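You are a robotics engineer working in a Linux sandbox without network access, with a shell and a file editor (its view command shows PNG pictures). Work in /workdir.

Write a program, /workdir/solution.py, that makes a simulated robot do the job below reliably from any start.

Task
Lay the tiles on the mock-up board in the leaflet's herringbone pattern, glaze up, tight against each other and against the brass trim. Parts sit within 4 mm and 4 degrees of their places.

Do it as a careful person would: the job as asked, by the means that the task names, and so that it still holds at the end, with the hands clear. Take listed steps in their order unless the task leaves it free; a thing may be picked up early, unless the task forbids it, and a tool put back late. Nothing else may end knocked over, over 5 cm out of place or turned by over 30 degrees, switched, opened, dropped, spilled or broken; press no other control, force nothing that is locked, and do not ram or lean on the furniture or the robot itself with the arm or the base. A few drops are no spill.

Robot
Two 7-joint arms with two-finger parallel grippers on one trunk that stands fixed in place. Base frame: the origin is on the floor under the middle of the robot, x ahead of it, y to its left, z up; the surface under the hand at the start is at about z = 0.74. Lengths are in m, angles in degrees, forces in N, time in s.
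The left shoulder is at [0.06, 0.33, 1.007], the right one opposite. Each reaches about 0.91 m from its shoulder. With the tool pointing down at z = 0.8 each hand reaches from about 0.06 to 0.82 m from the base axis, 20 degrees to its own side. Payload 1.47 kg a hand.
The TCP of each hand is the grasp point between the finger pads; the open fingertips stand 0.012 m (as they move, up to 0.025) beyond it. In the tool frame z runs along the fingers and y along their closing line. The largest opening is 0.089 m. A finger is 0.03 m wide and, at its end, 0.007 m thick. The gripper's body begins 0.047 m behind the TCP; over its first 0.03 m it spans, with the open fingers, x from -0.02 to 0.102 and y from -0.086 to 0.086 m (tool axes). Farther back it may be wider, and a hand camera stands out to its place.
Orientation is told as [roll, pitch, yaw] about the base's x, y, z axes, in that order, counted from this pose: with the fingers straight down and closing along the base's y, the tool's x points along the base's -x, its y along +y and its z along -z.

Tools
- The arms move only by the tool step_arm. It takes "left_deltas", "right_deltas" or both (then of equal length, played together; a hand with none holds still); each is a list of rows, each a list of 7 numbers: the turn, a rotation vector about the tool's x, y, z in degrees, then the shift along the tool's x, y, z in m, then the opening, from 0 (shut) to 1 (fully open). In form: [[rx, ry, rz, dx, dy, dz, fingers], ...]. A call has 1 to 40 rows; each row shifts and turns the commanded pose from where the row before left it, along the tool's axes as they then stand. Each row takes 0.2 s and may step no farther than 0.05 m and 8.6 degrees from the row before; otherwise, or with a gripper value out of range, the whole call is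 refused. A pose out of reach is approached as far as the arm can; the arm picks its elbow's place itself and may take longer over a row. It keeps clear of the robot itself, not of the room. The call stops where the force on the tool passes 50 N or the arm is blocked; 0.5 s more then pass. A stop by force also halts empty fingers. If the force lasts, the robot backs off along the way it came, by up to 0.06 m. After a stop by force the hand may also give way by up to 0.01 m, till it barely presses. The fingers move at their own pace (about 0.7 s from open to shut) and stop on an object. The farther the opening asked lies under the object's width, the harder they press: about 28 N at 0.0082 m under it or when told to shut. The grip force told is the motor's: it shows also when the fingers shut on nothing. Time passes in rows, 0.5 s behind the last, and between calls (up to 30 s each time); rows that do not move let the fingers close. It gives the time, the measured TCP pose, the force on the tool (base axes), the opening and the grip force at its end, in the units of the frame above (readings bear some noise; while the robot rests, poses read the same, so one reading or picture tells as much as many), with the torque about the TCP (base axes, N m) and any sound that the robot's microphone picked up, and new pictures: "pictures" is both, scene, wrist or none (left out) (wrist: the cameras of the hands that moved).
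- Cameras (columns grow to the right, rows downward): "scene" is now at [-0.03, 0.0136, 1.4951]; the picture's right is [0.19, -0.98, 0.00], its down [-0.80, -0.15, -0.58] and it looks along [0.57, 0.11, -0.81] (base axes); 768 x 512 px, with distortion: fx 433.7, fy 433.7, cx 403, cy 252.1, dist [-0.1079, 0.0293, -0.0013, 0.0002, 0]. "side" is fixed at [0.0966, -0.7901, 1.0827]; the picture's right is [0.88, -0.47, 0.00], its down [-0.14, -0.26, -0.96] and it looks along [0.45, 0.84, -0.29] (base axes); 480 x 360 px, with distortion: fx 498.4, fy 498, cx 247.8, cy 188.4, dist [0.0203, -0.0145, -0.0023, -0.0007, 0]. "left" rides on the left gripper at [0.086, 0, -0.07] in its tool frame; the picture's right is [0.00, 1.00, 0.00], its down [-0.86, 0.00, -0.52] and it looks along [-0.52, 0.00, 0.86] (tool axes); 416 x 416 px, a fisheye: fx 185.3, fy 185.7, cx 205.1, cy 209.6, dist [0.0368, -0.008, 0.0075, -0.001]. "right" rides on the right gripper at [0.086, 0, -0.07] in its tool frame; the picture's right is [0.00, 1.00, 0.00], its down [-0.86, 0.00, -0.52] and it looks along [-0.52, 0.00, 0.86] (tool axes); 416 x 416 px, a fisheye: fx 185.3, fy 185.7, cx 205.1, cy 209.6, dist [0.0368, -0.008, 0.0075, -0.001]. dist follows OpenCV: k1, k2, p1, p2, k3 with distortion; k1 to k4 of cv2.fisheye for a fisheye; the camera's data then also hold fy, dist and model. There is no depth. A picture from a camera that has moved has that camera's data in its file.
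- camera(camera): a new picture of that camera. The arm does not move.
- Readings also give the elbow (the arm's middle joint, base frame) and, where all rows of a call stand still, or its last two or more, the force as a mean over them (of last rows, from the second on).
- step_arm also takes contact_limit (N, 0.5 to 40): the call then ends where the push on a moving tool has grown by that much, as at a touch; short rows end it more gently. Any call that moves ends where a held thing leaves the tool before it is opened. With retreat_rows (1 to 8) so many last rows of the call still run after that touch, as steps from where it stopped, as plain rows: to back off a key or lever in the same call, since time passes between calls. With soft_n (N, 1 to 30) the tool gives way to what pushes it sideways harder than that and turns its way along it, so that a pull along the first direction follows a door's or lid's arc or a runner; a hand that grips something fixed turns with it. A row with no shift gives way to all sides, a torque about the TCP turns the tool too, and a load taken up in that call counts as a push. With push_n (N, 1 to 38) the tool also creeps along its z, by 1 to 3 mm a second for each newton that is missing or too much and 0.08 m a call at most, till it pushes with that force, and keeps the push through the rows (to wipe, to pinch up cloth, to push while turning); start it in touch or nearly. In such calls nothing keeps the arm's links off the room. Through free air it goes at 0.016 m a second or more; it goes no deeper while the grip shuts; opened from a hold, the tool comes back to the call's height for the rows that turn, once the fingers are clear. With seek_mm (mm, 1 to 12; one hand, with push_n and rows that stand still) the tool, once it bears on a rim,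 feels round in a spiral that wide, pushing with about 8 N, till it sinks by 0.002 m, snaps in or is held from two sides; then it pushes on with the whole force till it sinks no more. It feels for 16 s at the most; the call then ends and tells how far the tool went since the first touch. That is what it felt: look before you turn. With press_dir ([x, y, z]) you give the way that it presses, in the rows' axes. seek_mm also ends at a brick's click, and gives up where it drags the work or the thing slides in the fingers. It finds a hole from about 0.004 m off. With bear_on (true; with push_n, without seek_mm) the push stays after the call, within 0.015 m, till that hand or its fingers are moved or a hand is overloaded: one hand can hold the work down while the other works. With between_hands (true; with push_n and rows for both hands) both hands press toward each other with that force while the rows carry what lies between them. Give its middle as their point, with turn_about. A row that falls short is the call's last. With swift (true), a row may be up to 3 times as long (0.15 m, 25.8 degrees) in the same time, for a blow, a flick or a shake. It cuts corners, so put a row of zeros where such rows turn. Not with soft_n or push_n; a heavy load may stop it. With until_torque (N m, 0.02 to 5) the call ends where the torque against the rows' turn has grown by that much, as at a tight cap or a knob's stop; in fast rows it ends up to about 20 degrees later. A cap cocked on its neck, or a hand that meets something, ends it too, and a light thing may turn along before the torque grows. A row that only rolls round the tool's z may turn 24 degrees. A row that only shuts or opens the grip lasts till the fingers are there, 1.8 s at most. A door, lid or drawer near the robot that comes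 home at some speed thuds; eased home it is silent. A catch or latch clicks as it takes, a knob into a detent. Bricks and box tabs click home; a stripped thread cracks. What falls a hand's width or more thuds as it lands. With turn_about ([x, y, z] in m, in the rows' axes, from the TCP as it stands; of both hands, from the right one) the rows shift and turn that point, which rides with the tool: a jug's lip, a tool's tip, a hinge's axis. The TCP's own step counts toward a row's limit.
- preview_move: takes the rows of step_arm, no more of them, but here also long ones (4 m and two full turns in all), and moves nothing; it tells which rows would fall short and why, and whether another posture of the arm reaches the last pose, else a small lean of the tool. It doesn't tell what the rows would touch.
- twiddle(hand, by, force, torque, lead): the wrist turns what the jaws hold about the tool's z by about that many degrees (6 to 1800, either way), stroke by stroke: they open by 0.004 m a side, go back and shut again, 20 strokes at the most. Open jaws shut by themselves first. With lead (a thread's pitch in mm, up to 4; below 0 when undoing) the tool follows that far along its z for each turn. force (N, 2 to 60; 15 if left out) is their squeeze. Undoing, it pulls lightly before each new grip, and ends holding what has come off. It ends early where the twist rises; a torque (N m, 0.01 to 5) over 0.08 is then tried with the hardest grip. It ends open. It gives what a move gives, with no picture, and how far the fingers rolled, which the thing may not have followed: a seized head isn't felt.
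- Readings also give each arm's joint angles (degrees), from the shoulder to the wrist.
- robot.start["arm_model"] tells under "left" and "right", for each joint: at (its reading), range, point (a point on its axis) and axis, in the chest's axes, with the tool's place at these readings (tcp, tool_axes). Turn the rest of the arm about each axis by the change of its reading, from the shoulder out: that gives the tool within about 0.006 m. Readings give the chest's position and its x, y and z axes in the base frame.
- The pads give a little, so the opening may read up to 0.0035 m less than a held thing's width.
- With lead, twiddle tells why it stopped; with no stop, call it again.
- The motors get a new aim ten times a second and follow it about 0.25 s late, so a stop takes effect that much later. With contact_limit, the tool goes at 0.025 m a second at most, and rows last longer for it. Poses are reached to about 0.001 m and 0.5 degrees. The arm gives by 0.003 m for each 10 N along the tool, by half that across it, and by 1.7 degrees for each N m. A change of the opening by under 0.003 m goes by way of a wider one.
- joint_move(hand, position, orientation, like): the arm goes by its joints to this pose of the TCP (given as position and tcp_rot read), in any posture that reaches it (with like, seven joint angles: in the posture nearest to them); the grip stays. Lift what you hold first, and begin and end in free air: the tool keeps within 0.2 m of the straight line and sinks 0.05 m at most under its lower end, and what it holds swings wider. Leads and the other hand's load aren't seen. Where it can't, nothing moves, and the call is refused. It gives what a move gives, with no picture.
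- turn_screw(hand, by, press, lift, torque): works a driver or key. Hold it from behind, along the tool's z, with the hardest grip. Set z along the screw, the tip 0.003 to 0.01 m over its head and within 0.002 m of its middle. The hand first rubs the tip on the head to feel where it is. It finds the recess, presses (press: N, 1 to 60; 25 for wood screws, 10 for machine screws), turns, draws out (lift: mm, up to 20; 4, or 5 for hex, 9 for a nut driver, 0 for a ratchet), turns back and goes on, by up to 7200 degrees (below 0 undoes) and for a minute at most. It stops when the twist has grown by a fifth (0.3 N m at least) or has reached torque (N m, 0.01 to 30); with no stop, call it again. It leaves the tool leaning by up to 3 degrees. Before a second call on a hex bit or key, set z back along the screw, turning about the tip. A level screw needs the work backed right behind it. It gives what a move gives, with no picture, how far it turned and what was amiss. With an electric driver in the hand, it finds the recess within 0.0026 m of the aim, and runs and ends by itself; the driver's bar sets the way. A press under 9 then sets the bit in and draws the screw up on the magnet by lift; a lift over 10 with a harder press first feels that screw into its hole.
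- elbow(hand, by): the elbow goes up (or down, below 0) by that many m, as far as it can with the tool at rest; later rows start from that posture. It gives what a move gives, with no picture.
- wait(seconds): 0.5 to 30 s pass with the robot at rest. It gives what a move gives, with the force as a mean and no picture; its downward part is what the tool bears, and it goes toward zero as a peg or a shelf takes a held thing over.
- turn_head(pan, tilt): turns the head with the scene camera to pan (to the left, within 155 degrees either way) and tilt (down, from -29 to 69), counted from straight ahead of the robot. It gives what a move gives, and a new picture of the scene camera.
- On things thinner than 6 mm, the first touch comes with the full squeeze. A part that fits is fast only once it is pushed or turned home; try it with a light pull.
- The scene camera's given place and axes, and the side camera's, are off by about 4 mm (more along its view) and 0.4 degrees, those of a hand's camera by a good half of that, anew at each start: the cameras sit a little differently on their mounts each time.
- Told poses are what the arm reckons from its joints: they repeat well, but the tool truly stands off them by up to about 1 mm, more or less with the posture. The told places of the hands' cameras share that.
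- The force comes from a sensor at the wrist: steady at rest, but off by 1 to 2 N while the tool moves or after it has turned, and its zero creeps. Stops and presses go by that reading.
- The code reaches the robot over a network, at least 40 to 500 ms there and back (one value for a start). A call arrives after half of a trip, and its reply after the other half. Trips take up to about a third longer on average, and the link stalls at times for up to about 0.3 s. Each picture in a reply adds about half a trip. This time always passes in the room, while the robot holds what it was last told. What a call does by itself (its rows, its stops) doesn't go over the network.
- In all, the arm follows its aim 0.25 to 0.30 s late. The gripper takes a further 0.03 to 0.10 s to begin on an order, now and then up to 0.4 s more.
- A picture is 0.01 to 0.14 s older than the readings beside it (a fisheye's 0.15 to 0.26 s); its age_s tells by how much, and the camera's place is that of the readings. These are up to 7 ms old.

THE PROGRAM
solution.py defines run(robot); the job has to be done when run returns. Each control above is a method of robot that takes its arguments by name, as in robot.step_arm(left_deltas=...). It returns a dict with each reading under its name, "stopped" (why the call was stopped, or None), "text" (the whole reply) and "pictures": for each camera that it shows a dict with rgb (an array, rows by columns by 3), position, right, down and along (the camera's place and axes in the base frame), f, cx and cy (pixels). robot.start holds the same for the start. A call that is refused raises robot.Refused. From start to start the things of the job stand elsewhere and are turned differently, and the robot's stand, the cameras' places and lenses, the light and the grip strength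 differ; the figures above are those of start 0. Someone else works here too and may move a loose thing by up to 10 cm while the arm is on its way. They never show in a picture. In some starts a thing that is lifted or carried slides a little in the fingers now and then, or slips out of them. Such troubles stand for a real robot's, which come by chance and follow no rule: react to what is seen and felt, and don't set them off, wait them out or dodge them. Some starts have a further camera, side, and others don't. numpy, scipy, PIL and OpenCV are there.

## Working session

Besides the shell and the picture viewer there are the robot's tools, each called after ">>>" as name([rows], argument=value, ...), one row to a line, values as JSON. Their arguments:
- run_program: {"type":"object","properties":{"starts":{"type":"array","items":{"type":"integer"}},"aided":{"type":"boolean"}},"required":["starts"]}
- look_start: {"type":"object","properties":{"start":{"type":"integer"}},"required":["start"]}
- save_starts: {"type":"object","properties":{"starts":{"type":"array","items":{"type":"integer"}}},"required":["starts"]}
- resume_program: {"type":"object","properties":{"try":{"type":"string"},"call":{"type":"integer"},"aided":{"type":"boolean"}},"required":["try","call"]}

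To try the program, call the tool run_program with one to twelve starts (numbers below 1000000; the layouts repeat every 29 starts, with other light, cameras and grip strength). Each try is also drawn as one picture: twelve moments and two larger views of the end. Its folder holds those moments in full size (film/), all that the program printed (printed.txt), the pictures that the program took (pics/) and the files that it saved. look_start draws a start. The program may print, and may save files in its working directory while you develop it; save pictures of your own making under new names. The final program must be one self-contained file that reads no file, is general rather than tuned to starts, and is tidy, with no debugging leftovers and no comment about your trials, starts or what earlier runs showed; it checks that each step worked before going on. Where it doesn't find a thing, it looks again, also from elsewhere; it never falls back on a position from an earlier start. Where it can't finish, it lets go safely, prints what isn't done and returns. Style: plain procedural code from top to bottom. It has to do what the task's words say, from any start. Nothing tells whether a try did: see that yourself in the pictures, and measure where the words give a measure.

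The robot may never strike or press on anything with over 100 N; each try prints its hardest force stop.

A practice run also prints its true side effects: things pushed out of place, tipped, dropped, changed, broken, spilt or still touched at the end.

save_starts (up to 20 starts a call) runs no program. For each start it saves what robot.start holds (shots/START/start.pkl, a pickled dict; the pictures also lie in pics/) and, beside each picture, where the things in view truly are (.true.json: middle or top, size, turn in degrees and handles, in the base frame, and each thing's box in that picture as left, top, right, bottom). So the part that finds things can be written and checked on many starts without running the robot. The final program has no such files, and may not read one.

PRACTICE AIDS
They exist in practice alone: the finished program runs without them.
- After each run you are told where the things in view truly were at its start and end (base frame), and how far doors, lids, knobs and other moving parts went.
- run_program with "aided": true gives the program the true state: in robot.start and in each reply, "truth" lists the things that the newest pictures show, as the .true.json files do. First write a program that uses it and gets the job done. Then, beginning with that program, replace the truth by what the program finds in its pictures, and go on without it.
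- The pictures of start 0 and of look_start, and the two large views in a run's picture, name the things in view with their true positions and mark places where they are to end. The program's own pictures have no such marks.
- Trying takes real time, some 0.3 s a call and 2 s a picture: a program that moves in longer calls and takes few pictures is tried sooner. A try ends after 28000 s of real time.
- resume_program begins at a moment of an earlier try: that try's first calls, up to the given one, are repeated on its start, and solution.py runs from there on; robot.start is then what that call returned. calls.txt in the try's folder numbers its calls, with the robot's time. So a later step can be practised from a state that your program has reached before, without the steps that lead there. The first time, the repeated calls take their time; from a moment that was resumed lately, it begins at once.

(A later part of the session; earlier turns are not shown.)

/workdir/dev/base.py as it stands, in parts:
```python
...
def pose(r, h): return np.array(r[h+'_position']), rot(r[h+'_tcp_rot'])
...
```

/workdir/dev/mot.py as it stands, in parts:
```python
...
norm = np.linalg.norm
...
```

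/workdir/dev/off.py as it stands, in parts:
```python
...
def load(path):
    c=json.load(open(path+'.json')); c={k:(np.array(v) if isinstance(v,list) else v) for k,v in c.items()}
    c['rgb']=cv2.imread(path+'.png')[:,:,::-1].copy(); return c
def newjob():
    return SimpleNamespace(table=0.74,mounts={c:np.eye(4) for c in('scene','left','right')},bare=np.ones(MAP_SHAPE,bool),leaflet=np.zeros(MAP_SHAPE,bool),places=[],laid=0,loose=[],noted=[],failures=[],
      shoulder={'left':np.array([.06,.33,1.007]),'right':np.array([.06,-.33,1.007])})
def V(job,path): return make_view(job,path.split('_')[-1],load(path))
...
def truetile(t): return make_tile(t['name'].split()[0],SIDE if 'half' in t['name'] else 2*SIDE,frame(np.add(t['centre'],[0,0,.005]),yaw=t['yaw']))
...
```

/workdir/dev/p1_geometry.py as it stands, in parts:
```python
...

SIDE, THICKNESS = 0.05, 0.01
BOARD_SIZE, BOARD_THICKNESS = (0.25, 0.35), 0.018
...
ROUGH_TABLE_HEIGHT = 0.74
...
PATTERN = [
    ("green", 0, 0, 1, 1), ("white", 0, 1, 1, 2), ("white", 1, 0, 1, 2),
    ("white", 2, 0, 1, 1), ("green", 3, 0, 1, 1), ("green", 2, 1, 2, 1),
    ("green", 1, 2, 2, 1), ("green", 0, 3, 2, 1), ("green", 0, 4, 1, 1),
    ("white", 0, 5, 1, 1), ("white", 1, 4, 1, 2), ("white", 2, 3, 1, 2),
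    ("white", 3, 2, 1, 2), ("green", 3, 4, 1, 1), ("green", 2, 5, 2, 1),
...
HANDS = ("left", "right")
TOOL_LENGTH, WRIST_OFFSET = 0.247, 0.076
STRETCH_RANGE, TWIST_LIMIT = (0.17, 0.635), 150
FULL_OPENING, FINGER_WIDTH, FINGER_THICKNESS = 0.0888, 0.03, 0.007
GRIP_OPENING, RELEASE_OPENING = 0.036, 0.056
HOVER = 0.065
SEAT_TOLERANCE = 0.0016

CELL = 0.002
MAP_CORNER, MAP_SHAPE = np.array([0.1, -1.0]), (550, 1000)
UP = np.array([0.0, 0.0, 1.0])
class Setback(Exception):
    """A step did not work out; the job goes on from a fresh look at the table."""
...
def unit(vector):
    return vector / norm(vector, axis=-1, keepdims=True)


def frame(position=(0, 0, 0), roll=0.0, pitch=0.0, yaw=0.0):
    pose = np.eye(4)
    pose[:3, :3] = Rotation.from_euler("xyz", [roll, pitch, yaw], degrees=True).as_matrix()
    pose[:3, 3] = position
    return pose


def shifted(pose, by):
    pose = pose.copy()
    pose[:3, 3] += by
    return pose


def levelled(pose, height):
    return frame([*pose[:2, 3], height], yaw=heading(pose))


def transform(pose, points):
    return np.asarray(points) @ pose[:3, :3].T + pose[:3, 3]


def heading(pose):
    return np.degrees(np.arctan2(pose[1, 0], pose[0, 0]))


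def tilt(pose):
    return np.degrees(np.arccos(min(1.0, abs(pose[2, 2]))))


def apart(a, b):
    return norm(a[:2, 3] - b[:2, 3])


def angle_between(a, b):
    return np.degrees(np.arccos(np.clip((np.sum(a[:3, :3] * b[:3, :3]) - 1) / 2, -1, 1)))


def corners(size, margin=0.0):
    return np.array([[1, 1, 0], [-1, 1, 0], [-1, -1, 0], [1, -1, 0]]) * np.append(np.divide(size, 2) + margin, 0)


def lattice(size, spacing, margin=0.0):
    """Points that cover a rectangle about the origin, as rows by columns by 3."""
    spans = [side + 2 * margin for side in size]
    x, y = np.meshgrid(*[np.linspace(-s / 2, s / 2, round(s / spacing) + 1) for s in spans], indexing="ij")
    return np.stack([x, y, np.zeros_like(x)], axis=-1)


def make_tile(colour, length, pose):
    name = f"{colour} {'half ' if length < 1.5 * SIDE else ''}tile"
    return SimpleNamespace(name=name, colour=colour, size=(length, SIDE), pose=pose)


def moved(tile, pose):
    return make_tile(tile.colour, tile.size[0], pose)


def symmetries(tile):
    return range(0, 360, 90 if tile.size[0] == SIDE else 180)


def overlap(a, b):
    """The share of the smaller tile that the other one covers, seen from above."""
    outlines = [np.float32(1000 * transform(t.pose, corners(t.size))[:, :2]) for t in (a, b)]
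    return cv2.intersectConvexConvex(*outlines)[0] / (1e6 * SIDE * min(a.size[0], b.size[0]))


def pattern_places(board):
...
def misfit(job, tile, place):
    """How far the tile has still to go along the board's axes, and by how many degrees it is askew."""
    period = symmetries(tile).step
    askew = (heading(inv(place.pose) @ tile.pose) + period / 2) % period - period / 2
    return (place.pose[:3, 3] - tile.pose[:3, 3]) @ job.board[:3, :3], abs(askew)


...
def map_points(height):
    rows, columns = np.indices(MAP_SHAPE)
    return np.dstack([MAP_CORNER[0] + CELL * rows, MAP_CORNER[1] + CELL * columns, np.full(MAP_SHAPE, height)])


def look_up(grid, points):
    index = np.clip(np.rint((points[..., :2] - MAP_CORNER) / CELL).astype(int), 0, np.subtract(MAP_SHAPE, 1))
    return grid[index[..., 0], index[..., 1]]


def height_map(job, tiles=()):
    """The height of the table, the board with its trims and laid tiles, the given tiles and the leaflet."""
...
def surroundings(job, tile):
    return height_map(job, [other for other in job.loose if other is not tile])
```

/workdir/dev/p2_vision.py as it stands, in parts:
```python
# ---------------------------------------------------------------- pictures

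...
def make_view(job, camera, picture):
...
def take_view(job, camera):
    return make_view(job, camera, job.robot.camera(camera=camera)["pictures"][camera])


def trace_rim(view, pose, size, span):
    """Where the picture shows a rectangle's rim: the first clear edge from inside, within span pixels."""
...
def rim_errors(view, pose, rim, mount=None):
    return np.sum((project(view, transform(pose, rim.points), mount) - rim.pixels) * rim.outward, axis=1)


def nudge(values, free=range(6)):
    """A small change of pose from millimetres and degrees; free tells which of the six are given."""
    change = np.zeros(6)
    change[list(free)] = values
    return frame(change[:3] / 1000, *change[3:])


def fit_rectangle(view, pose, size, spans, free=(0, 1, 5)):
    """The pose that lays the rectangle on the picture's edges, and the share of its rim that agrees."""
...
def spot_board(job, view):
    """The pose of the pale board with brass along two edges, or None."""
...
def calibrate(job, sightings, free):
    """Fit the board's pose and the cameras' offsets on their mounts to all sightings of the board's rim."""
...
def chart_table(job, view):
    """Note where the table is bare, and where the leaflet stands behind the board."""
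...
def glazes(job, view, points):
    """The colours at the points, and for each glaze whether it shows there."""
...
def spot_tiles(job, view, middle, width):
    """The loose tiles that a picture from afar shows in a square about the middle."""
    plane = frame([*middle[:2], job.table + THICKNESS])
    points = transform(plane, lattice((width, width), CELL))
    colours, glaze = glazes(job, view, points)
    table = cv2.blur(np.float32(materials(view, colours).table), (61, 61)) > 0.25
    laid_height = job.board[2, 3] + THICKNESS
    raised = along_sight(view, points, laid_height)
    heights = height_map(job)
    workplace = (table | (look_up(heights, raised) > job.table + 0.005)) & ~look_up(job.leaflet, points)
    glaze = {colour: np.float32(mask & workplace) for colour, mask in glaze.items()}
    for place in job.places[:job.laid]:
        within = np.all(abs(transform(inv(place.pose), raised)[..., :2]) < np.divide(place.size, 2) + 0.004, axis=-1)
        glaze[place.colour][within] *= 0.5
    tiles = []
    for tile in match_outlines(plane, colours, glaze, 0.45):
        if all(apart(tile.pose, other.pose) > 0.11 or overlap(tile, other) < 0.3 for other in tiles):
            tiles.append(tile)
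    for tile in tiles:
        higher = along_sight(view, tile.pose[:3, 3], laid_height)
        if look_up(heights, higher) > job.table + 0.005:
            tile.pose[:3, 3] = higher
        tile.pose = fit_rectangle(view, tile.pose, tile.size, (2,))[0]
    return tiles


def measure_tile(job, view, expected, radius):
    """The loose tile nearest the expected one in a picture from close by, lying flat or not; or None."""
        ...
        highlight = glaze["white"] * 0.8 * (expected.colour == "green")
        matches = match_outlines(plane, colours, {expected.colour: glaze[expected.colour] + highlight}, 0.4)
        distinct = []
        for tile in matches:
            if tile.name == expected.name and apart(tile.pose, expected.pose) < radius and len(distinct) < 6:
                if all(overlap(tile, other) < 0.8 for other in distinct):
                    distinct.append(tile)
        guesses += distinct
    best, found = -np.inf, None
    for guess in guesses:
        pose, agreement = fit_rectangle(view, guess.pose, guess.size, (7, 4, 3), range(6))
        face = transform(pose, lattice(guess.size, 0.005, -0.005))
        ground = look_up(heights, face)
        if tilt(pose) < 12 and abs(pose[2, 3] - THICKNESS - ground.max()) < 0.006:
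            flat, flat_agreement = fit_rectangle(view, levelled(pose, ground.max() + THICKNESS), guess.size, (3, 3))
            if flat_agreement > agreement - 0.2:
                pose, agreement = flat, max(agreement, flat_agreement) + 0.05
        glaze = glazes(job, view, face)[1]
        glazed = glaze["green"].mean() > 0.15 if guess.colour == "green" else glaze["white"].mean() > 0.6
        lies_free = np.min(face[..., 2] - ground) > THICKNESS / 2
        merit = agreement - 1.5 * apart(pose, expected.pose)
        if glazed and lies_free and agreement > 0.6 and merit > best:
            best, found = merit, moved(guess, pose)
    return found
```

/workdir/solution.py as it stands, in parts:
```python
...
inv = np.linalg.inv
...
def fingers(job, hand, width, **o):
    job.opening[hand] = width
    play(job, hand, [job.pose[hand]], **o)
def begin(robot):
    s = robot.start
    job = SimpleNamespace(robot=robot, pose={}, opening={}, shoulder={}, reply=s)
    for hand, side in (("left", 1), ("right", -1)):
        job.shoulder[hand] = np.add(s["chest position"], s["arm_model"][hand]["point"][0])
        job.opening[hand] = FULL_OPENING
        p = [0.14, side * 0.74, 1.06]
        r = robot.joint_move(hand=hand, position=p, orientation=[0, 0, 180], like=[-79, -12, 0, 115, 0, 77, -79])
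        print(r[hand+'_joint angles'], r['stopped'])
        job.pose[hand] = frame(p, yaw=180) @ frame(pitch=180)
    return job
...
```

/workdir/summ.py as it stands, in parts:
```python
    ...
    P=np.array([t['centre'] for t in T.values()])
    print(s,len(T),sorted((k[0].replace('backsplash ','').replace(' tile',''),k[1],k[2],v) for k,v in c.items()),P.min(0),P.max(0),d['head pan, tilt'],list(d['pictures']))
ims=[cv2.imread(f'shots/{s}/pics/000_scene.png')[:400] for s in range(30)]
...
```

```bash
cd /workdir; cat > dev/t6.py <<'E'
exec(open('dev/off.py').read())
L=pickle.load(open('dev/layouts.pkl','rb'))
job=newjob(); d='runs/005_start0/pics/'
v=V(job,d+'004_scene'); job.board=spot_board(job,v); chart_table(job,v)
S=[(v,job.board)]
for n in('055','058','056','061'):
    w=V(job,d+n+'_left'); S.append((w,spot_board(job,w)))
calibrate(job,S,(0,1,5))
TT=[truetile(x) for x in L[0][1]]
for n in('005','055','062','065','067'):
    w=V(job,d+n+'_left')
    for t in TT:
        if apart(t.pose,w.told)<0.2:
            p,a=fit_rectangle(w,t.pose,t.size,(4,3)); rim=trace_rim(w,p,t.size,3)
            if a<0.5: continue
            def f(x):
                r=SimpleNamespace(**vars(rim)); r.points=rim.points*[1+x[3]/t.size[0]/1e3,1+x[4]/50,1]; return rim_errors(w,p@nudge(x[:3],(0,1,5)),r)
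            x=least_squares(f,np.zeros(5),loss='cauchy').x
            print(n,t.name,round(norm(t.pose[:3,3]-w.told[:3,3]),3),round(a,2),np.round(misfit(job,moved(t,p),t)[0]*1e3,1),x[3:].round(2),np.std(f(x)).round(2))
a=cv2.imread(d+'067_left.png')[60:280,40:260]; b=cv2.imread('runs/006_start4/pics/029_left.png')[120:340,0:220]
cv2.imwrite('pics/z.png',cv2.resize(np.hstack([a,b]),None,fx=3,fy=3,interpolation=cv2.INTER_CUBIC))
E
python3 dev/t6.py
```

```text
005 green tile 0.217 0.69 [ 2.3 -2.   0. ] [-1.39 -2.21] 0.17
005 green tile 0.207 0.6 [-0.5  1.4  0. ] [-1.94 -2.38] 0.18
062 white tile 0.219 0.61 [-0.5 -1.2  0. ] [-1.77 -2.17] 0.12
065 white tile 0.208 0.55 [-0.2 -0.5  0. ] [-2.08 -2.08] 0.08
065 green half tile 0.257 0.58 [-0.  -0.4  0. ] [-1.85 -2.7 ] 0.7
065 white tile 0.191 0.52 [ 0.  -0.5  0. ] [-2.29 -2.  ] 0.08
067 white tile 0.168 0.52 [-0.3 -1.2  0. ] [-2.48 -2.28] 0.1
```

View /workdir/pics/z.png

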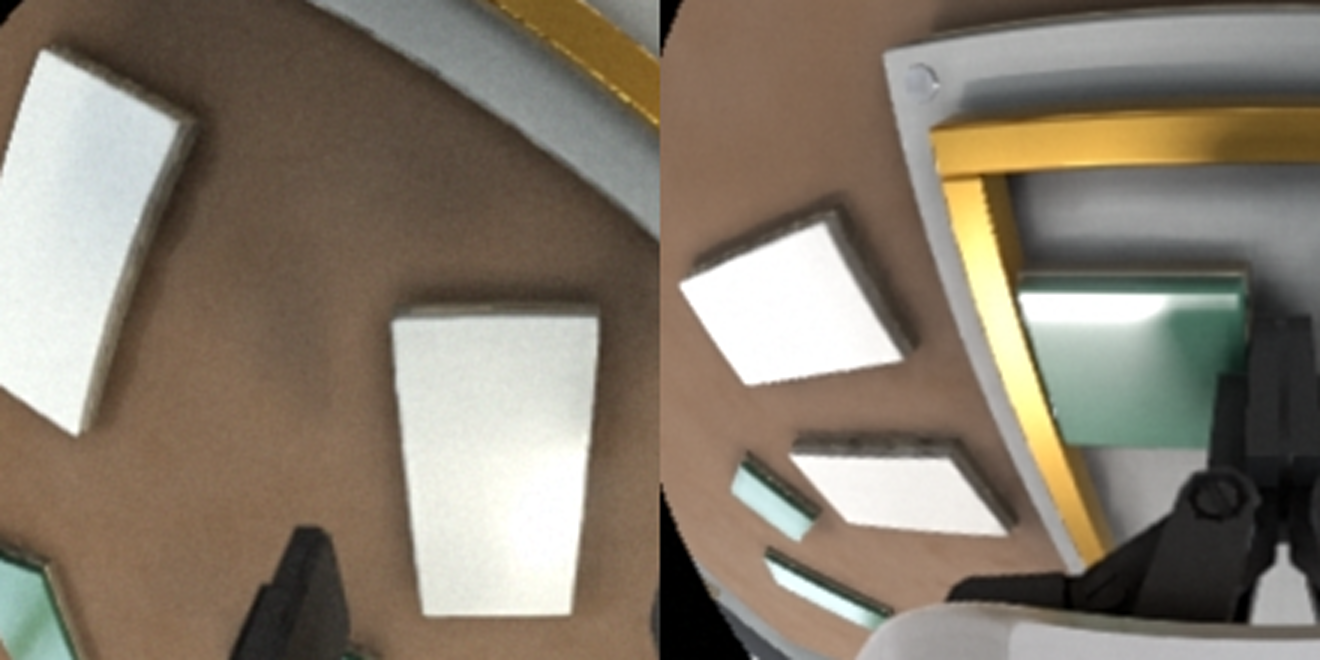

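```bash
cd /workdir; python3 - <<'E'
import re
def sub(f,a,b):
    s=open(f).read(); assert a in s,(f,a); open(f,'w').write(s.replace(a,b))
g='dev/p1_geometry.py'; v='dev/p2_vision.py'
sub(g,"SIDE, THICKNESS = 0.05, 0.01","SIDE, THICKNESS, BEVEL = 0.05, 0.01, 0.001")
sub(g,"size=(length, SIDE), pose=pose)","size=(length, SIDE), pose=pose,\n                           face=(length - 2 * BEVEL, SIDE - 2 * BEVEL))")
sub(v,"fit_rectangle(view, tile.pose, tile.size, (2,))","fit_rectangle(view, tile.pose, tile.face, (2,))")
sub(v,"guess.pose, guess.size, (7, 4, 3)","guess.pose, guess.face, (7, 4, 3)")
sub(v,"THICKNESS), guess.size, (3, 3))","THICKNESS), guess.face, (3, 3))")
sub(v,"""        face = transform(pose, lattice(guess.size, 0.005, -0.005))
        ground = look_up(heights, face)
""","""        ground = look_up(heights, transform(pose, inside))
""")
sub(v,"""        glaze = glazes(job, view, face)[1]
""","""        face = transform(pose, inside)
        glaze = glazes(job, view, face)[1]
""")
sub(v,"    best, found = -np.inf, None\n","    inside = lattice(expected.size, 0.005, -0.005)\n    best, found = -np.inf, None\n")
E
cat > dev/p3_motion.py <<'E'
# ---------------------------------------------------------------- moving the arms

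def fingertip(opening):
    """How far the fingertips stand beyond the TCP; their linkage swings them forward as they shut."""
    return np.interp(opening, [0, 0.031, 0.049, 0.062, 0.076, 0.089], [0.0244, 0.0249, 0.0229, 0.0207, 0.0169, 0.0122])


def wrist(job, hand, pose):
    """For a tool pose: the wrist's distance from the shoulder, and the last joint's turn with the elbow up."""
    x, y, z = (pose[:3, 3] - TOOL_LENGTH * pose[:3, 2] - job.shoulder[hand]) @ pose[:3, :3]
    return np.hypot(np.hypot(x, y) - WRIST_OFFSET, z), np.degrees(np.arctan2(y, x))


def in_reach(job, hand, pose):
    stretch, twist = wrist(job, hand, pose)
    return STRETCH_RANGE[0] < stretch < STRETCH_RANGE[1] and abs(twist) < TWIST_LIMIT


def tool_pose(job, hand, position, along, twist):
    """The pose with the fingers along a direction and the last joint turned by twist."""
    z = unit(along)
    y = unit(np.cross(z, position - job.shoulder[hand]))
    pose = frame(position)
    pose[:3, :3] = np.column_stack([np.cross(y, z), y, z])
    return pose @ frame(yaw=-twist)


def way(job, hand, start, goal, step):
    """Poses, one for each row, along a straight line that turns the last joint the way round that it can go."""
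    ends = [np.array([*pose[:3, 3], *pose[:3, 2], wrist(job, hand, pose)[1]]) for pose in (start, goal)]
    count = 1 + int(max(norm(goal[:3, 3] - start[:3, 3]) / step, abs(ends[1][6] - ends[0][6]) / 16))
    while True:
        poses = [tool_pose(job, hand, row[:3], row[3:6], row[6]) for row in np.linspace(*ends, count + 1)]
        if max(angle_between(a, b) for a, b in zip(poses, poses[1:])) < 8.4:
            return poses[1:]
        count += 1


def measured_pose(job, hand):
    return frame(job.reply[f"{hand}_position"], *job.reply[f"{hand}_tcp_rot"]) @ frame(pitch=180)


def adopt_measured_pose(job, hand):
    job.aim[hand] = measured_pose(job, hand)
    job.adrift.add(hand)


def holds_tile(job, hand):
    return abs(job.reply[f"{hand}_gripper_width"] - SIDE) < 0.005 and job.reply[f"{hand}_finger_force"] > 4


def play(job, hand, poses, **options):
    """Run the hand through the poses, a row each. Tells whether it got through without a stop."""
    for first in range(0, len(poses), 40):
        part = [job.aim[hand], *poses[first:first + 40]]
        steps = [inv(a) @ b for a, b in zip(part, part[1:])]
        rows = [[*Rotation.from_matrix(step[:3, :3]).as_rotvec(degrees=True), *step[:3, 3],
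                 job.opening[hand] / FULL_OPENING] for step in steps]
        job.reply = job.robot.step_arm(**{f"{hand}_deltas": np.array(rows).tolist()}, **options)
        job.aim[hand] = part[-1]
        if job.reply["stopped"]:
            return False
    return True


def travel(job, hand, *goals, step=0.048, look=False):
    """Move through free air by way of the goals; with look, give the hand camera's view at rest at the end."""
    for _ in range(3):
        poses = []
        for start, goal in zip([job.aim[hand], *goals], goals):
            poses += way(job, hand, start, goal, step) + [goal]
        through = play(job, hand, poses, pictures="wrist") if look else play(job, hand, poses[:-1])
        now = measured_pose(job, hand)
        if through and norm(now[:3, 3] - goals[-1][:3, 3]) < 0.003 and angle_between(now, goals[-1]) < 1.5:
            return make_view(job, hand, job.reply["pictures"][hand]) if look else None
        adopt_measured_pose(job, hand)
        if not through:
            raise Setback(job.reply["stopped"])
        goals = goals[-1:]
    raise Setback(f"the {hand} hand falls short of its goal")


def feel(job, hand, direction, distance, beyond, limit=5.0):
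    """Move till a touch, slowly about the distance where it is expected, and at most so far beyond.

    Gives how far the hand went and whether it touched.
    """
    start = job.aim[hand]
    slow_from = max(0.0, distance - 0.003)
    stride = 0.004 if direction[2] < -0.5 else 0.0025
    marks = [*np.arange(slow_from, 1e-4, -stride)[::-1],
             *np.linspace(slow_from, distance + beyond, 2 + int((distance + beyond - slow_from) / 0.0013))[1:]]
    touched = not play(job, hand, [shifted(start, mark * direction) for mark in marks], contact_limit=limit)
    went = (measured_pose(job, hand)[:3, 3] - start[:3, 3]) @ direction
    if touched:
        job.aim[hand] = shifted(start, went * direction)
    return went, touched


def set_fingers(job, hand, opening):
    job.opening[hand] = opening
    if not play(job, hand, [job.aim[hand]]):
        adopt_measured_pose(job, hand)


def raised(job, pose, clearance=HOVER):
    """The pose itself, or the one straight above it that has the fingertips that high over the laid tiles."""
    floor = job.board[2, 3] + THICKNESS + fingertip(0) + clearance
    return shifted(pose, max(0.0, floor - pose[2, 3]) * UP)


def parking_pose(job, hand):
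    shoulder = job.shoulder[hand]
    return frame(shoulder + [0.08, 0.41 * np.sign(shoulder[1]), 0.05], roll=180)


def settle_arm(job, hand):
    """Put the arm into its parking posture: out to the side, the elbow up and no joint near its end."""
    pose = parking_pose(job, hand)
    try:
        job.reply = job.robot.joint_move(hand=hand, position=pose[:3, 3].tolist(), orientation=[0, 0, 180],
                                         like=[-79, -12, 0, 115, 0, 77, -79])
    except job.robot.Refused:
        travel(job, hand, pose)
        return
    job.aim[hand] = pose
    job.adrift.discard(hand)
    if job.reply["stopped"]:
        adopt_measured_pose(job, hand)


def park(job):
    """Take the working hand out of the head camera's sight and the other hand's way."""
    hand = job.working
    if hand is None:
        return
    if raised(job, job.aim[hand], 0.03)[2, 3] > job.aim[hand][2, 3]:
        travel(job, hand, raised(job, job.aim[hand]), step=0.02)
    job.opening[hand] = FULL_OPENING
    travel(job, hand, parking_pose(job, hand))
    if hand in job.adrift or job.reply[f"{hand}_elbow"][2] < job.shoulder[hand][2] + 0.2:
        settle_arm(job, hand)
    job.working = None


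def employ(job, hand):
    if job.working != hand:
        park(job)
        job.working = hand


E
cat > dev/p4_plan.py <<'E'
# ---------------------------------------------------------------- choosing how to handle a tile

def gripper_points(opening, closed_to):
    """Points round the gripper in its own frame, over all that the fingers sweep as they close."""
    tip, outer = fingertip(closed_to), opening / 2 + FINGER_THICKNESS + 0.002
    across = np.linspace(-0.5, 0.5, 7) * FINGER_WIDTH
    half = np.array([
        *product(across, np.linspace(closed_to / 2 + 0.002, outer, 4), (tip, tip - 0.008)),
        *product(across, (outer + 0.007,), (tip - 0.016, tip - 0.035)),
        *product((-0.025, 0.025), (0, 0.045, 0.09), (-0.04,)),
        *product((0.07, 0.11), (0.02,), (-0.045, -0.09)),
        *product((-0.065, 0.065), (0, 0.06), (-0.09, -0.2))])
    return np.vstack([half, half * [1, -1, 1]])


def is_clear(heights, pose, points):
    points = transform(pose, points)
    return bool(np.all(points[..., 2] > look_up(heights, points)))


def rests_free(heights, tile, room):
    """Whether the tile would lie flat where its pose puts it, with that much room all round."""
    ground = tile.pose[2, 3] - THICKNESS
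    under = look_up(heights, transform(tile.pose, corners(tile.size, -0.008)))
    around = look_up(heights, transform(tile.pose, lattice(tile.size, 0.005, room)))
    return under.min() > ground - 0.003 and around.max() < ground + 0.003


def setbacks_at(job, tile):
    return sum(apart(tile.pose, pose) < 0.02 for pose in job.setbacks)


def effort(job, hand, pose):
    """A cost for bringing that hand into that pose."""
    stretch, twist = wrist(job, hand, pose)
    return (abs(twist - wrist(job, hand, job.aim[hand])[1]) / 120 + max(0, abs(twist) - 120) / 30
            + max(0, stretch - 0.62) / 0.01 + 3 * (job.working not in (None, hand)))


def grip_options(job, tile, heights):
    """The ways to grip the tile across its width, cheapest first. A hold is the tool's pose in the tile's frame."""
    depths = (0.008,) if tilt(tile.pose) < 1 else (0.007, 0.0055, 0.004)
    sweeps = {opening: gripper_points(opening, SIDE) for opening in (0.07, 0.062, 0.056)}
    grips = []
    for turn, lean in product(symmetries(tile), (0, 10, -10, 20, 30, 40)):
        rise = FINGER_WIDTH / 2 * abs(np.sin(np.radians(lean)))
        touching = frame([0, 0, rise], pitch=-lean, yaw=turn) @ frame([0, 0, fingertip(SIDE)], roll=180)
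        for hand in HANDS:
            for depth, opening in product(depths, sweeps):
                hold = shifted(touching, -depth * UP)
                pose = tile.pose @ hold
                if in_reach(job, hand, pose) and is_clear(heights, pose, sweeps[opening]):
                    cost = effort(job, hand, pose) + abs(lean) / 10 + 200 * (0.07 - opening) + 1000 * (0.008 - depth)
                    grips.append(SimpleNamespace(hand=hand, hold=hold, opening=opening, cost=cost))
                    break
    return sorted(grips, key=lambda grip: grip.cost)


def plan_carry(job, tile, heights, grips, spots):
    """The cheapest of the grips that also sets the tile down on one of the spots (cost, pose), or None."""
    sweep = gripper_points(RELEASE_OPENING, SIDE)
    turns = [frame(yaw=turn) for turn in symmetries(tile)]
    best = None
    for grip, (extra, spot), turn in product(grips, spots, turns):
        pick, put = tile.pose @ grip.hold, spot @ turn @ grip.hold
        if in_reach(job, grip.hand, put):
            cost = grip.cost + extra + effort(job, grip.hand, put) + 3 * apart(pick, put)
            if (best is None or cost < best.cost) and is_clear(heights, put, sweep):
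                best = SimpleNamespace(action=carry, hand=grip.hand, pose=pick, opening=grip.opening,
                                       hold=grip.hold, spot=spot @ turn, cost=cost)
    return best


def spots_before(job, place, heights):
    """Where to set a tile down to push it into its place: a finger's room away, or more if the arm needs it."""
    spots = []
    for ahead, aside in product(range(4), repeat=2):
        pose = shifted(place.pose, -job.board[:3, :2] @ (FINGER_ROOM * np.array([1 + ahead, 1 + aside])))
        if ahead + aside < 4 and rests_free(heights, moved(place, pose), 0.008):
            spots.append((1.3 * (ahead + aside), pose))
    return spots


def plan_set_aside(job, tile, heights, grips, place):
    """A carry to a bare spot of the table, from which one of the hands gets the tile to the place, if given."""
    room = CELL * cv2.distanceTransform(np.uint8(job.bare & (heights < job.table + 0.003)), cv2.DIST_L2, 3)
    points = (lattice((0.42, 1.32), 0.03) + [0.51, 0, job.table + THICKNESS]).reshape(-1, 3)
    points = points[look_up(room, points) > tile.size[0] / 2 + 0.025]
    goal = job.board if place is None else place.pose
    detour = norm(points - tile.pose[:3, 3], axis=1) + norm(points - goal[:3, 3], axis=1)
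    onward = [] if place is None else spots_before(job, place, heights)
    plans = []
    for point in points[np.argsort(detour)]:
        for yaw in (0, 90):
            there = moved(tile, frame(point, yaw=yaw))
            plan = plan_carry(job, tile, heights, grips[:4], [(8, there.pose)])
            if plan is None:
                continue
            upright = [grip for grip in grip_options(job, there, heights)
                       if tilt(grip.hold) < 25 and wrist(job, grip.hand, there.pose @ grip.hold)[0] < 0.61]
            sequel = plan_carry(job, there, heights, upright, onward or [(0, there.pose)])
            if sequel is not None:
                plan.cost += sequel.cost
                plans.append(plan)
        if len(plans) >= 12:
            break
    return min(plans, key=lambda plan: plan.cost, default=None)


def pressing_pose(job, hand, point, lean):
    """The pose in which the nearly shut fingers, leaning away from the shoulder, just touch the point."""
    outward = np.degrees(np.arctan2(*(point - job.shoulder[hand])[1::-1]))
    heel = FINGER_WIDTH / 2 * (lean > 0)
    return frame(point, pitch=-lean, yaw=outward) @ frame([heel, 0, fingertip(DRAG_OPENING)], roll=180)


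def plan_drag(job, tile, heights):
    """A way to draw a tile by its top to where it can be gripped, if it is too far, hemmed in or propped up."""
    lowest = transform(tile.pose, corners(tile.size))[:, 2].min() - THICKNESS
    footprint = transform(tile.pose, lattice(tile.size, 0.005, -0.001))
    ground = max(job.table, look_up(heights, footprint).min(), lowest)
    sweep = gripper_points(DRAG_OPENING, DRAG_OPENING)
    shifts = []
    for bearing in range(0, 360, 20):
        direction = frame(yaw=heading(tile.pose) + bearing)[:3, 0]
        blocked = np.sum(look_up(heights, footprint) > ground + 0.005)
        for distance in np.arange(0.01, 0.22, 0.01):
            under = look_up(heights, footprint + distance * direction)
            if np.sum(under > ground + 0.005) > blocked:
                break
            blocked = np.sum(under > ground + 0.005)
            shifts.append((distance, direction, under.max()))
    for distance, direction, level in sorted(shifts, key=lambda shift: shift[0]):
        short, there = (moved(tile, levelled(shifted(tile.pose, d * direction), level + THICKNESS))
                        for d in (distance - 0.015, distance))
        near = min(norm((short.pose[:3, 3] - job.shoulder[hand])[:2]) for hand in HANDS) < 0.8
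        if not (near and distance > 0.025 and rests_free(heights, there, 0.008) and grip_options(job, short, heights)
                and grip_options(job, there, heights)):
            continue
        for inset, lean, hand in product((0, 0.01, 0.018), (15, 30, 45, 55), HANDS):
            toward = unit(((job.shoulder[hand] - tile.pose[:3, 3]) @ tile.pose[:3, :3]) * [1, 1, 0])
            pose = pressing_pose(job, hand, transform(tile.pose, inset * toward), lean)
            ends = pose, shifted(pose, distance * direction)
            if all(in_reach(job, hand, end) and is_clear(heights, end, sweep) for end in ends):
                return SimpleNamespace(action=drag, hand=hand, pose=pose, opening=0.07, shift=distance * direction,
                                       spot=there.pose, cost=30 + 10 * distance)
    return None


def plan_push(job, tile, place, axis):
    """A way to push the tile home along one of the board's axes with the flat of the shut fingers, or None."""
    heights = surroundings(job, tile)
    direction = job.board[:3, axis]
    rear = (corners(tile.size) @ tile.pose[:3, :3].T @ direction).max() + 0.005
    half = (corners(place.size) @ place.pose[:3, :3].T @ direction).max()
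    distance = misfit(job, tile, place)[0][axis] + rear - half
    start = levelled(shifted(tile.pose, -rear * direction), job.board[2, 3] + PUSH_HEIGHT)[:3, 3]
    sweep = gripper_points(0, 0)
    plans = []
    for sideways, ahead, turn in product((0, 10, -10, 20, -20, 30, -30), (0, 10, 20), (90, -90)):
        slope = np.radians(abs(sideways))
        bearing = min(FINGER_WIDTH, (THICKNESS - PUSH_HEIGHT) / max(np.sin(slope), 1e-6))
        offset = [0, np.sign(sideways) * (FINGER_WIDTH - bearing) / 2 * np.cos(slope),
                  FINGER_WIDTH / 2 * np.sin(slope) + max(0, 2 * FINGER_THICKNESS * np.sin(np.radians(ahead)) - 0.0015)]
        pose = (frame(start, yaw=heading(job.board) + 90 * axis) @ frame(offset, roll=sideways) @ frame(pitch=-ahead)
                @ frame([-FINGER_THICKNESS, 0, fingertip(0)], roll=180, yaw=turn))
        for hand in HANDS:
            ends = pose, shifted(pose, (distance + PUSH_BEYOND) * direction)
            if all(in_reach(job, hand, end) and is_clear(heights, end, sweep) for end in ends):
                cost = effort(job, hand, ends[1]) + (sideways / 15) ** 2 + (ahead / 9) ** 2
                plans.append(SimpleNamespace(hand=hand, pose=pose, direction=direction, distance=distance, cost=cost))
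    return min(plans, key=lambda plan: plan.cost, default=None)


def lies_before(job, tile, place):
    """Whether the tile lies on the board such that two pushes bring it into the place."""
    if place is None or tile.name != place.name or tilt(tile.pose) > 1:
        return False
    gap, askew = misfit(job, tile, place)
    return -0.004 < min(gap[:2]) < 0.04 and max(gap[:2]) < 0.075 and abs(gap[2]) < 0.003 and askew < 15


def plan_for(job, tile, place):
    """The next thing to do with a tile that is to go to the place, or out of the way; None if there is no way."""
    heights = surroundings(job, tile)
    grips = grip_options(job, tile, heights)
    if grips and setbacks_at(job, tile) > 1:
        plan = plan_drag(job, tile, heights)
        if plan is not None:
            return plan
    plan = None
    if grips and place is not None:
        plan = plan_carry(job, tile, heights, grips, spots_before(job, place, heights))
    if grips and plan is None:
        plan = plan_set_aside(job, tile, heights, grips, place)
    return plan or plan_drag(job, tile, heights)


def strays(job):
    """The loose tiles that lie on the board or lean on it."""
    return [tile for tile in job.loose if tile.pose[2, 3] > job.table + THICKNESS + 0.004
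            and np.all(abs(transform(inv(job.board), tile.pose[:3, 3])[:2]) < np.divide(BOARD_SIZE, 2) + SIDE)]


def choose(job, place):
    """Which tile to handle next, where it is bound, and how: one that is in the way, else one for the place."""
    wanted = [tile for tile in job.loose if place is not None and tile.name == place.name]
    astray = strays(job)
    if len(astray) == 1 and any(astray[0] is tile for tile in wanted):
        groups = [[(astray[0], place)]]
    else:
        groups = [[(tile, None) for tile in astray]]
    groups.append([(tile, place) for tile in wanted])
    groups.append([(tile, None) for tile in job.loose
                   if any(0 < apart(tile.pose, other.pose) < 0.16 for other in wanted + astray)])
    for group in groups:
        options = [(tile, goal, plan_for(job, tile, goal)) for tile, goal in group]
        options = [option for option in options if option[2] is not None]
        if options:
            return min(options, key=lambda option: option[2].cost + 8 * setbacks_at(job, option[0]))
    return None


E
cat > dev/p5_job.py <<'E'
# ---------------------------------------------------------------- handling a tile

def replace_tile(job, old, new):
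    """Keep track of a tile that was seen from close by or was moved; new is None if it is gone."""
    for tiles in (job.loose, job.noted):
        tiles[:] = [tile for tile in tiles if tile is not old and (new is None or overlap(tile, new) < 0.7)]
        tiles += [] if new is None else [new]
    return new


def view_from_above(job, point, hand=None, height=0.12, twist=None):
    """The hand camera's view from over the point, or from as near to that as the hand gets."""
    hand = hand or min(HANDS, key=lambda name: norm(point - job.shoulder[name]) - 0.08 * (name == job.working))
    employ(job, hand)
    outward = (point - job.shoulder[hand]) * [1, 1, 0]
    heights, sweep = height_map(job), gripper_points(FULL_OPENING, FULL_OPENING)
    for distance in np.arange(np.clip(norm(outward) - 0.02, 0.3, 0.68), 0.25, -0.02):
        position = np.append((job.shoulder[hand] + distance * unit(outward))[:2], job.board[2, 3] + height)
        pose = tool_pose(job, hand, position, -UP, twist or 0)
        if is_clear(heights, pose, sweep):
            break
    job.opening[hand] = FULL_OPENING
    return travel(job, hand, pose, look=True)


def inspect(job, view, tile):
    """Measure the tile in the view, or else from above; it may have been moved."""
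    found = measure_tile(job, view, tile, 0.03) or measure_tile(job, view, tile, 0.11)
    if found is None:
        found = measure_tile(job, view_from_above(job, tile.pose[:3, 3], twist=60), tile, 0.11)
    replace_tile(job, tile, found)
    if found is None:
        raise Setback(f"the {tile.name} is not where it was")
    return found


def pick_up(job, tile, plan):
    hand, normal = plan.hand, tile.pose[:3, 2]
    job.opening[hand] = plan.opening
    travel(job, hand, shifted(plan.pose, 0.045 * normal), shifted(plan.pose, 0.014 * normal), step=0.025)
    went, _ = feel(job, hand, -normal, 0.014, 0)
    if went < 0.0115:
        raise Setback(f"a finger met something beside the {tile.name}")
    set_fingers(job, hand, GRIP_OPENING)
    if not holds_tile(job, hand):
        set_fingers(job, hand, GRIP_OPENING)
    if not holds_tile(job, hand):
        set_fingers(job, hand, plan.opening)
        raise Setback(f"the fingers did not close on the {tile.name}")


def set_down(job, tile, plan, view):
    """Lower the held tile on to its spot, allowing for how it sits in the fingers, and let go once it bears."""
    hand = plan.hand
    held = measured_pose(job, hand) @ inv(plan.hold)
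    seen, agreement = fit_rectangle(view, held, tile.face, (16, 8, 4), (0, 2, 4))
    seen = seen if agreement > 0.4 else held
    slide = (seen[:3, 3] - held[:3, 3]) * [1, 1, 0]
    if norm(slide) > 0.003:
        travel(job, hand, shifted(job.aim[hand], -slide), step=0.01)
    drop = transform(seen, corners(tile.size))[:, 2].min() - plan.spot[2, 3]
    feel(job, hand, -UP, max(drop, 0), 0.012, limit=4.0)
    set_fingers(job, hand, RELEASE_OPENING)


def find_dropped(job, hand, tile):
    """Look for a tile that has left the fingers, under the hand."""
    below = moved(tile, levelled(measured_pose(job, hand) @ frame([0, 0, fingertip(SIDE)]), job.table + THICKNESS))
    travel(job, hand, raised(job, job.aim[hand]), step=0.02)
    replace_tile(job, tile, measure_tile(job, view_from_above(job, below.pose[:3, 3], hand), below, 0.1))


def carry(job, tile, plan):
    """Take the tile to the plan's spot. Gives the tile as it is then seen to lie."""
    hand = plan.hand
    pick_up(job, tile, plan)
    replace_tile(job, tile, None)
    clearance = CARRY_CLEARANCE + max(0, tile.pose[2, 3] - job.board[2, 3] - THICKNESS)
    goals = [raised(job, pose, clearance) for pose in (job.aim[hand], plan.spot @ plan.hold)]
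    try:
        view = travel(job, hand, *goals, step=0.025, look=True)
    except Setback:
        if holds_tile(job, hand):
            raise
    if not holds_tile(job, hand):
        find_dropped(job, hand, tile)
        raise Setback(f"the {tile.name} slipped out of the fingers")
    set_down(job, tile, plan, view)
    view = travel(job, hand, shifted(job.aim[hand], 0.012 * UP), raised(job, job.aim[hand], 0.05), step=0.025, look=True)
    return inspect(job, view, moved(tile, plan.spot))


def drag(job, tile, plan):
    """Draw the tile along with the fingertips pressed lightly on its top. Gives it as it is then seen to lie."""
    hand = plan.hand
    job.opening[hand] = DRAG_OPENING
    travel(job, hand, shifted(plan.pose, 0.045 * UP), shifted(plan.pose, 0.012 * UP), step=0.02)
    if not feel(job, hand, -UP, 0.012, 0.006, limit=3.5)[1]:
        raise Setback(f"the fingertips did not find the {tile.name}")
    start = job.aim[hand]
    marks = np.linspace(0, 1, 2 + int(norm(plan.shift) / 0.0065))
    play(job, hand, [start] * 3 + [shifted(start, mark * plan.shift) for mark in marks],
         push_n=6, press_dir=(-UP @ start[:3, :3]).tolist())
    adopt_measured_pose(job, hand)
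    replace_tile(job, tile, None)
    travel(job, hand, raised(job, job.aim[hand], 0.03), step=0.015)
    job.opening[hand] = plan.opening
    return inspect(job, travel(job, hand, raised(job, job.aim[hand]), look=True), moved(tile, plan.spot))


def push(job, tile, place, axis):
    """Push the tile along one of the board's axes till it is felt to stop. Tells whether it stopped at its place."""
    plan = plan_push(job, tile, place, axis)
    if plan is None:
        raise Setback(f"no hand gets behind the {tile.name}")
    hand = plan.hand
    approach = [] if hand == job.working else [raised(job, plan.pose)]
    employ(job, hand)
    job.opening[hand] = 0.0
    travel(job, hand, *approach, shifted(plan.pose, 0.025 * UP), shifted(plan.pose, 0.012 * UP), step=0.03)
    if feel(job, hand, -UP, 0.012, 0)[0] < 0.009:
        raise Setback(f"the fingers met something behind the {tile.name}")
    left, touched = plan.distance, False
    for _ in range(3):
        went, touched = feel(job, hand, plan.direction, left, PUSH_BEYOND, limit=6.0)
        left -= went
        if left < 0.002:
            break
    back = shifted(job.aim[hand], -0.004 * plan.direction)
    travel(job, hand, back, shifted(back, 0.025 * UP), step=0.015)
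    return touched and left < 0.003


def seat(job, tile, place):
    """Push the tile into the corner that the trims and its neighbours form, and see that it sits there."""
    for _ in range(3):
        gap = misfit(job, tile, place)[0]
        for axis in np.argsort(-gap[:2]):
            if not push(job, tile, place, axis):
                break
            gap[axis] = 0
            tile = replace_tile(job, tile, moved(tile, shifted(place.pose, -job.board[:3, :2] @ gap[:2])))
        hand = job.working
        job.opening[hand] = FULL_OPENING
        tile = inspect(job, travel(job, hand, raised(job, job.aim[hand], 0.075), step=0.02, look=True), tile)
        gap, askew = misfit(job, tile, place)
        if not lies_before(job, tile, place):
            break
        if max(abs(gap[:2])) < SEAT_TOLERANCE and askew < 2:
            replace_tile(job, tile, None)
            job.laid += 1
            return
    raise Setback(f"the {tile.name} did not go home")


def let_go(job):
    """If the working hand still holds a tile, lower it till it bears and open the fingers."""
    hand = job.working
    if hand is not None and holds_tile(job, hand):
        feel(job, hand, -UP, max(0, job.aim[hand][2, 3] - fingertip(SIDE) - job.table), 0.003, limit=4.0)
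        set_fingers(job, hand, RELEASE_OPENING)


def handle(job, tile, place, plan):
    """Bring the tile into the place, by way of other spots if need be; without a place, out of the way."""
    for _ in range(8):
        if lies_before(job, tile, place) and setbacks_at(job, tile) < 2 and job.working is not None:
            seat(job, tile, place)
            return
        if plan is None:
            raise Setback(f"no hand gets at the {tile.name}")
        hand, expected = plan.hand, tile
        employ(job, hand)
        job.opening[hand] = plan.opening
        job.at_work_on = tile.pose
        tile = inspect(job, travel(job, hand, raised(job, shifted(plan.pose, HOVER * UP), 0.045), look=True), tile)
        job.at_work_on = tile.pose
        plan = plan_for(job, tile, place)
        if lies_before(job, tile, place) and setbacks_at(job, tile) < 2:
            continue
        if plan is not None and plan.hand == hand and apart(tile.pose, expected.pose) < 0.02:
            tile = plan.action(job, tile, plan)
            job.at_work_on = tile.pose
            if place is None:
                return
            plan = None if lies_before(job, tile, place) else plan_for(job, tile, place)
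    raise Setback(f"the {tile.name} is getting no nearer to its place")


# ---------------------------------------------------------------- the job

def begin(robot):
    start = robot.start
    job = SimpleNamespace(
        robot=robot, reply=start, aim={}, opening={}, shoulder={}, adrift=set(), working=None,
        mounts={camera: np.eye(4) for camera in ("scene", *HANDS)},
        table=ROUGH_TABLE_HEIGHT, bare=np.ones(MAP_SHAPE, bool), leaflet=np.zeros(MAP_SHAPE, bool),
        board=None, places=[], laid=0, loose=[], noted=[], setbacks=[], at_work_on=np.eye(4))
    for hand in HANDS:
        job.shoulder[hand] = np.add(start["chest position"], start["arm_model"][hand]["point"][0])
        job.opening[hand] = FULL_OPENING
        job.aim[hand] = measured_pose(job, hand)
    return job


def head_view(job, pan_by=0, tilt_by=0):
    pan, down = job.robot.start["head pan, tilt"]
    reply = job.robot.turn_head(pan=pan + pan_by, tilt=min(down + tilt_by, 68))
    return make_view(job, "scene", reply["pictures"]["scene"])


def locate_board(job):
    """Find the board with the head, then measure it with both hands' cameras and take its height by touch."""
    for hand in HANDS:
        settle_arm(job, hand)
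    for turn in HEAD_TURNS:
        view = head_view(job, *turn)
        job.board = spot_board(job, view)
        if job.board is not None:
            break
    else:
        raise Setback("the mock-up board is nowhere to be seen")
    chart_table(job, view)
    sightings = [(view, job.board)]
    middle = job.board[:3, 3]
    for hand in sorted(HANDS, key=lambda name: -norm(middle - job.shoulder[name])):
        for twist in (-90, 0, 90)[::1 if wrist(job, hand, job.aim[hand])[1] < 0 else -1]:
            view = view_from_above(job, middle, hand, 0.19, twist)
            board = spot_board(job, view)
            if board is not None and apart(board, job.board) < 0.04:
                sightings.append((view, board))
    if len(sightings) < 3:
        raise Setback("the hand cameras do not make out the board")
    calibrate(job, sightings, (0, 1, 2, 5))
    point = transform(job.board, [-0.04, 0.06 * np.sign(job.shoulder[hand][1]), fingertip(0) + 0.015])
    job.opening[hand] = 0.0
    travel(job, hand, tool_pose(job, hand, point, -UP, twist))
    went, touched = feel(job, hand, -UP, 0.012, 0.02, limit=3.5)
    if not touched:
        raise Setback("the fingers do not find the board")
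    job.board[2, 3] += 0.015 - went
    calibrate(job, sightings, (0, 1, 5))


def survey(job):
    """With both arms out of the way, see which tiles lie where."""
    park(job)
    view = take_view(job, "scene")
    chart_table(job, view)
    seen = spot_tiles(job, view, job.board[:3, 3], 1.4)
    job.loose = job.noted + [tile for tile in seen if all(overlap(tile, other) < 0.3 for other in job.noted)]


def run(robot):
    job = begin(robot)
    locate_board(job)
    while job.laid < len(PATTERN) and len(job.setbacks) < 12:
        try:
            survey(job)
            choice = choose(job, job.places[job.laid])
            if choice is None:
                raise Setback("no tile")
            handle(job, *choice)
        except Setback as setback:
            print(f"Setback: {setback}")
            job.setbacks.append(job.at_work_on)
            let_go(job)
    park(job)
    print("laid", job.laid)
E
python3 - <<'E'
f='/workdir/dev/p1_geometry.py'; s=open(f).read()
s=s.replace("""GRIP_OPENING, RELEASE_OPENING = 0.036, 0.056
HOVER = 0.065
""","""GRIP_OPENING, RELEASE_OPENING, DRAG_OPENING = 0.036, 0.056, 0.015
HOVER, CARRY_CLEARANCE = 0.065, 0.018
FINGER_ROOM, PUSH_HEIGHT, PUSH_BEYOND = 0.015, 0.003, 0.004
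HEAD_TURNS = ((0, 0), (25, 0), (-25, 0), (0, -12), (0, 12))
""")
open(f,'w').write(s)
E
cat > dev/logger.py <<'E'


# ======== development logging ========
import time as _time
_J={}
def _d(t): return 'None' if t is None else f"{t.name} {np.round(t.pose[:3,3],4).tolist()} yaw {heading(t.pose):.1f} tilt {tilt(t.pose):.1f}"
def _truth(job,t):
    T=job.reply.get('truth')
    if not T or t is None: return ''
    b=min(T,key=lambda b:norm(np.array(b['centre'])-t.pose[:3,3]+[0,0,.005]))
    return f" | true {b['name'][:7]} d={np.round((t.pose[:3,3]-.005*t.pose[:3,2]-b['centre'])*1e3,1).tolist()} yaw {b['yaw']} tilt {b['tilt']}"
def _wrap(name,post):
    f=globals()[name]
    def g(*a,**k):
        t=_time.process_time(); r=f(*a,**k); s=post(r,*a,**k)
        if s is not None: print(f"[{a[0].reply['time_s'] if hasattr(a[0],'reply') else ''}] {name}: {s}"+(f" cpu {_time.process_time()-t:.1f}" if _time.process_time()-t>1 else ''))
        return r
    g.__name__=name
    globals()[name]=g
def _play(r,job,hand,poses,**o):
    R=job.reply; e=(measured_pose(job,hand)[:3,3]-poses[-1][:3,3])*1e3
    x=[f'{k}: {v}' for k,v in R.items() if k not in job.robot.start and not any(w in k for w in('allow','mean','stopped in'))]
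    st=(R['stopped'] or ''); st='touch' if 'as much as was asked' in st else st
    return f"   {hand[0]} n={len(poses)} {R[hand+'_position']} e={np.round(e,1).tolist()} F={R[hand+'_contact_force']} w={R[hand+'_gripper_width']} f={R[hand+'_finger_force']} q={np.round(R[hand+'_joint angles']).astype(int).tolist()} {np.round(wrist(job,hand,poses[-1]),3).tolist()} {'PIC' if o.get('pictures') else ''} {st} {' NOTE '+str(x) if x else ''}"
_wrap('play',_play)
_wrap('measure_tile',lambda r,job,view,e,rad:_d(r)+_truth(job,r)+(f" gap {np.round(misfit(job,r,job.places[job.laid])[0]*1e3,1).tolist()}" if r is not None and job.laid<15 and apart(r.pose,job.places[job.laid].pose)<.08 else ''))
_wrap('feel',lambda r,job,hand,d,dist,*a,**k:f"  dir {np.round(d,1).tolist()} left {(dist-r[0])*1e3:.1f} {r[1]}")
_wrap('calibrate',lambda r,job,s,f:f"{len(s)} {np.round(job.board[:3,3],4)} {heading(job.board):.2f} "+str({c:np.round(m[:3,3]*1e3,1).tolist() for c,m in job.mounts.items()}))
_wrap('survey',lambda r,job:f"laid {job.laid} loose {len(job.loose)} noted {len(job.noted)} strays {[_d(t) for t in strays(job)]}"+(' COUNT '+str([_d(t) for t in job.loose]) if sorted(t.name for t in job.loose)!=sorted(t.name for t in job.places[job.laid:]) else ''))
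_wrap('choose',lambda r,job,p:'None' if r is None else f"{_d(r[0])} -> {r[2].action.__name__} {r[2].hand} lean {tilt(r[2].pose):.0f} open {r[2].opening} spot {np.round(r[2].spot[:3,3],3)} cost {r[2].cost:.1f}")
_wrap('plan_push',lambda r,*a:'None' if r is None else f"  {r.hand} lean {tilt(r.pose):.0f} dist {r.distance:.3f}")
_wrap('fit_rectangle',lambda r,view,pose,size,spans,free=(0,1,5):f"in hand {np.round((inv(pose)@r[0])[:3,3]*1e3,1)} {angle_between(pose,r[0]):.1f} deg, agree {r[1]:.2f}" if tuple(free)==(0,2,4) else None)
E
cat > dev/build.sh <<'E'
cd /workdir; cat dev/p[0-9]_*.py > solution.py; for x in "$@"; do cat dev/$x.py >> solution.py; done; python3 -c "import ast;ast.parse(open('/workdir/solution.py').read())"; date
E
python3 dev/t5.py | tail -12
cat > dev/t7.py <<'E'
exec(open('dev/off.py').read())
L=pickle.load(open('dev/layouts.pkl','rb'))
def sim(s,dx=0,dy=0,verbose=True):
    job=newjob(); b,T=L[s]; job.board=frame([round((b[0]-.01)/.05)*.05+.01+dx,round(b[1]/.05)*.05+dy,.758]); job.places=pattern_places(job.board)
    P=map_points(.74)-job.board[:3,3]; job.bare=(P[...,0]>-.4)&(P[...,0]<.45)&(abs(P[...,1]+.03)<.6); job.leaflet=(P[...,0]>.235)&(P[...,1]<.13)&(P[...,1]>-.2)
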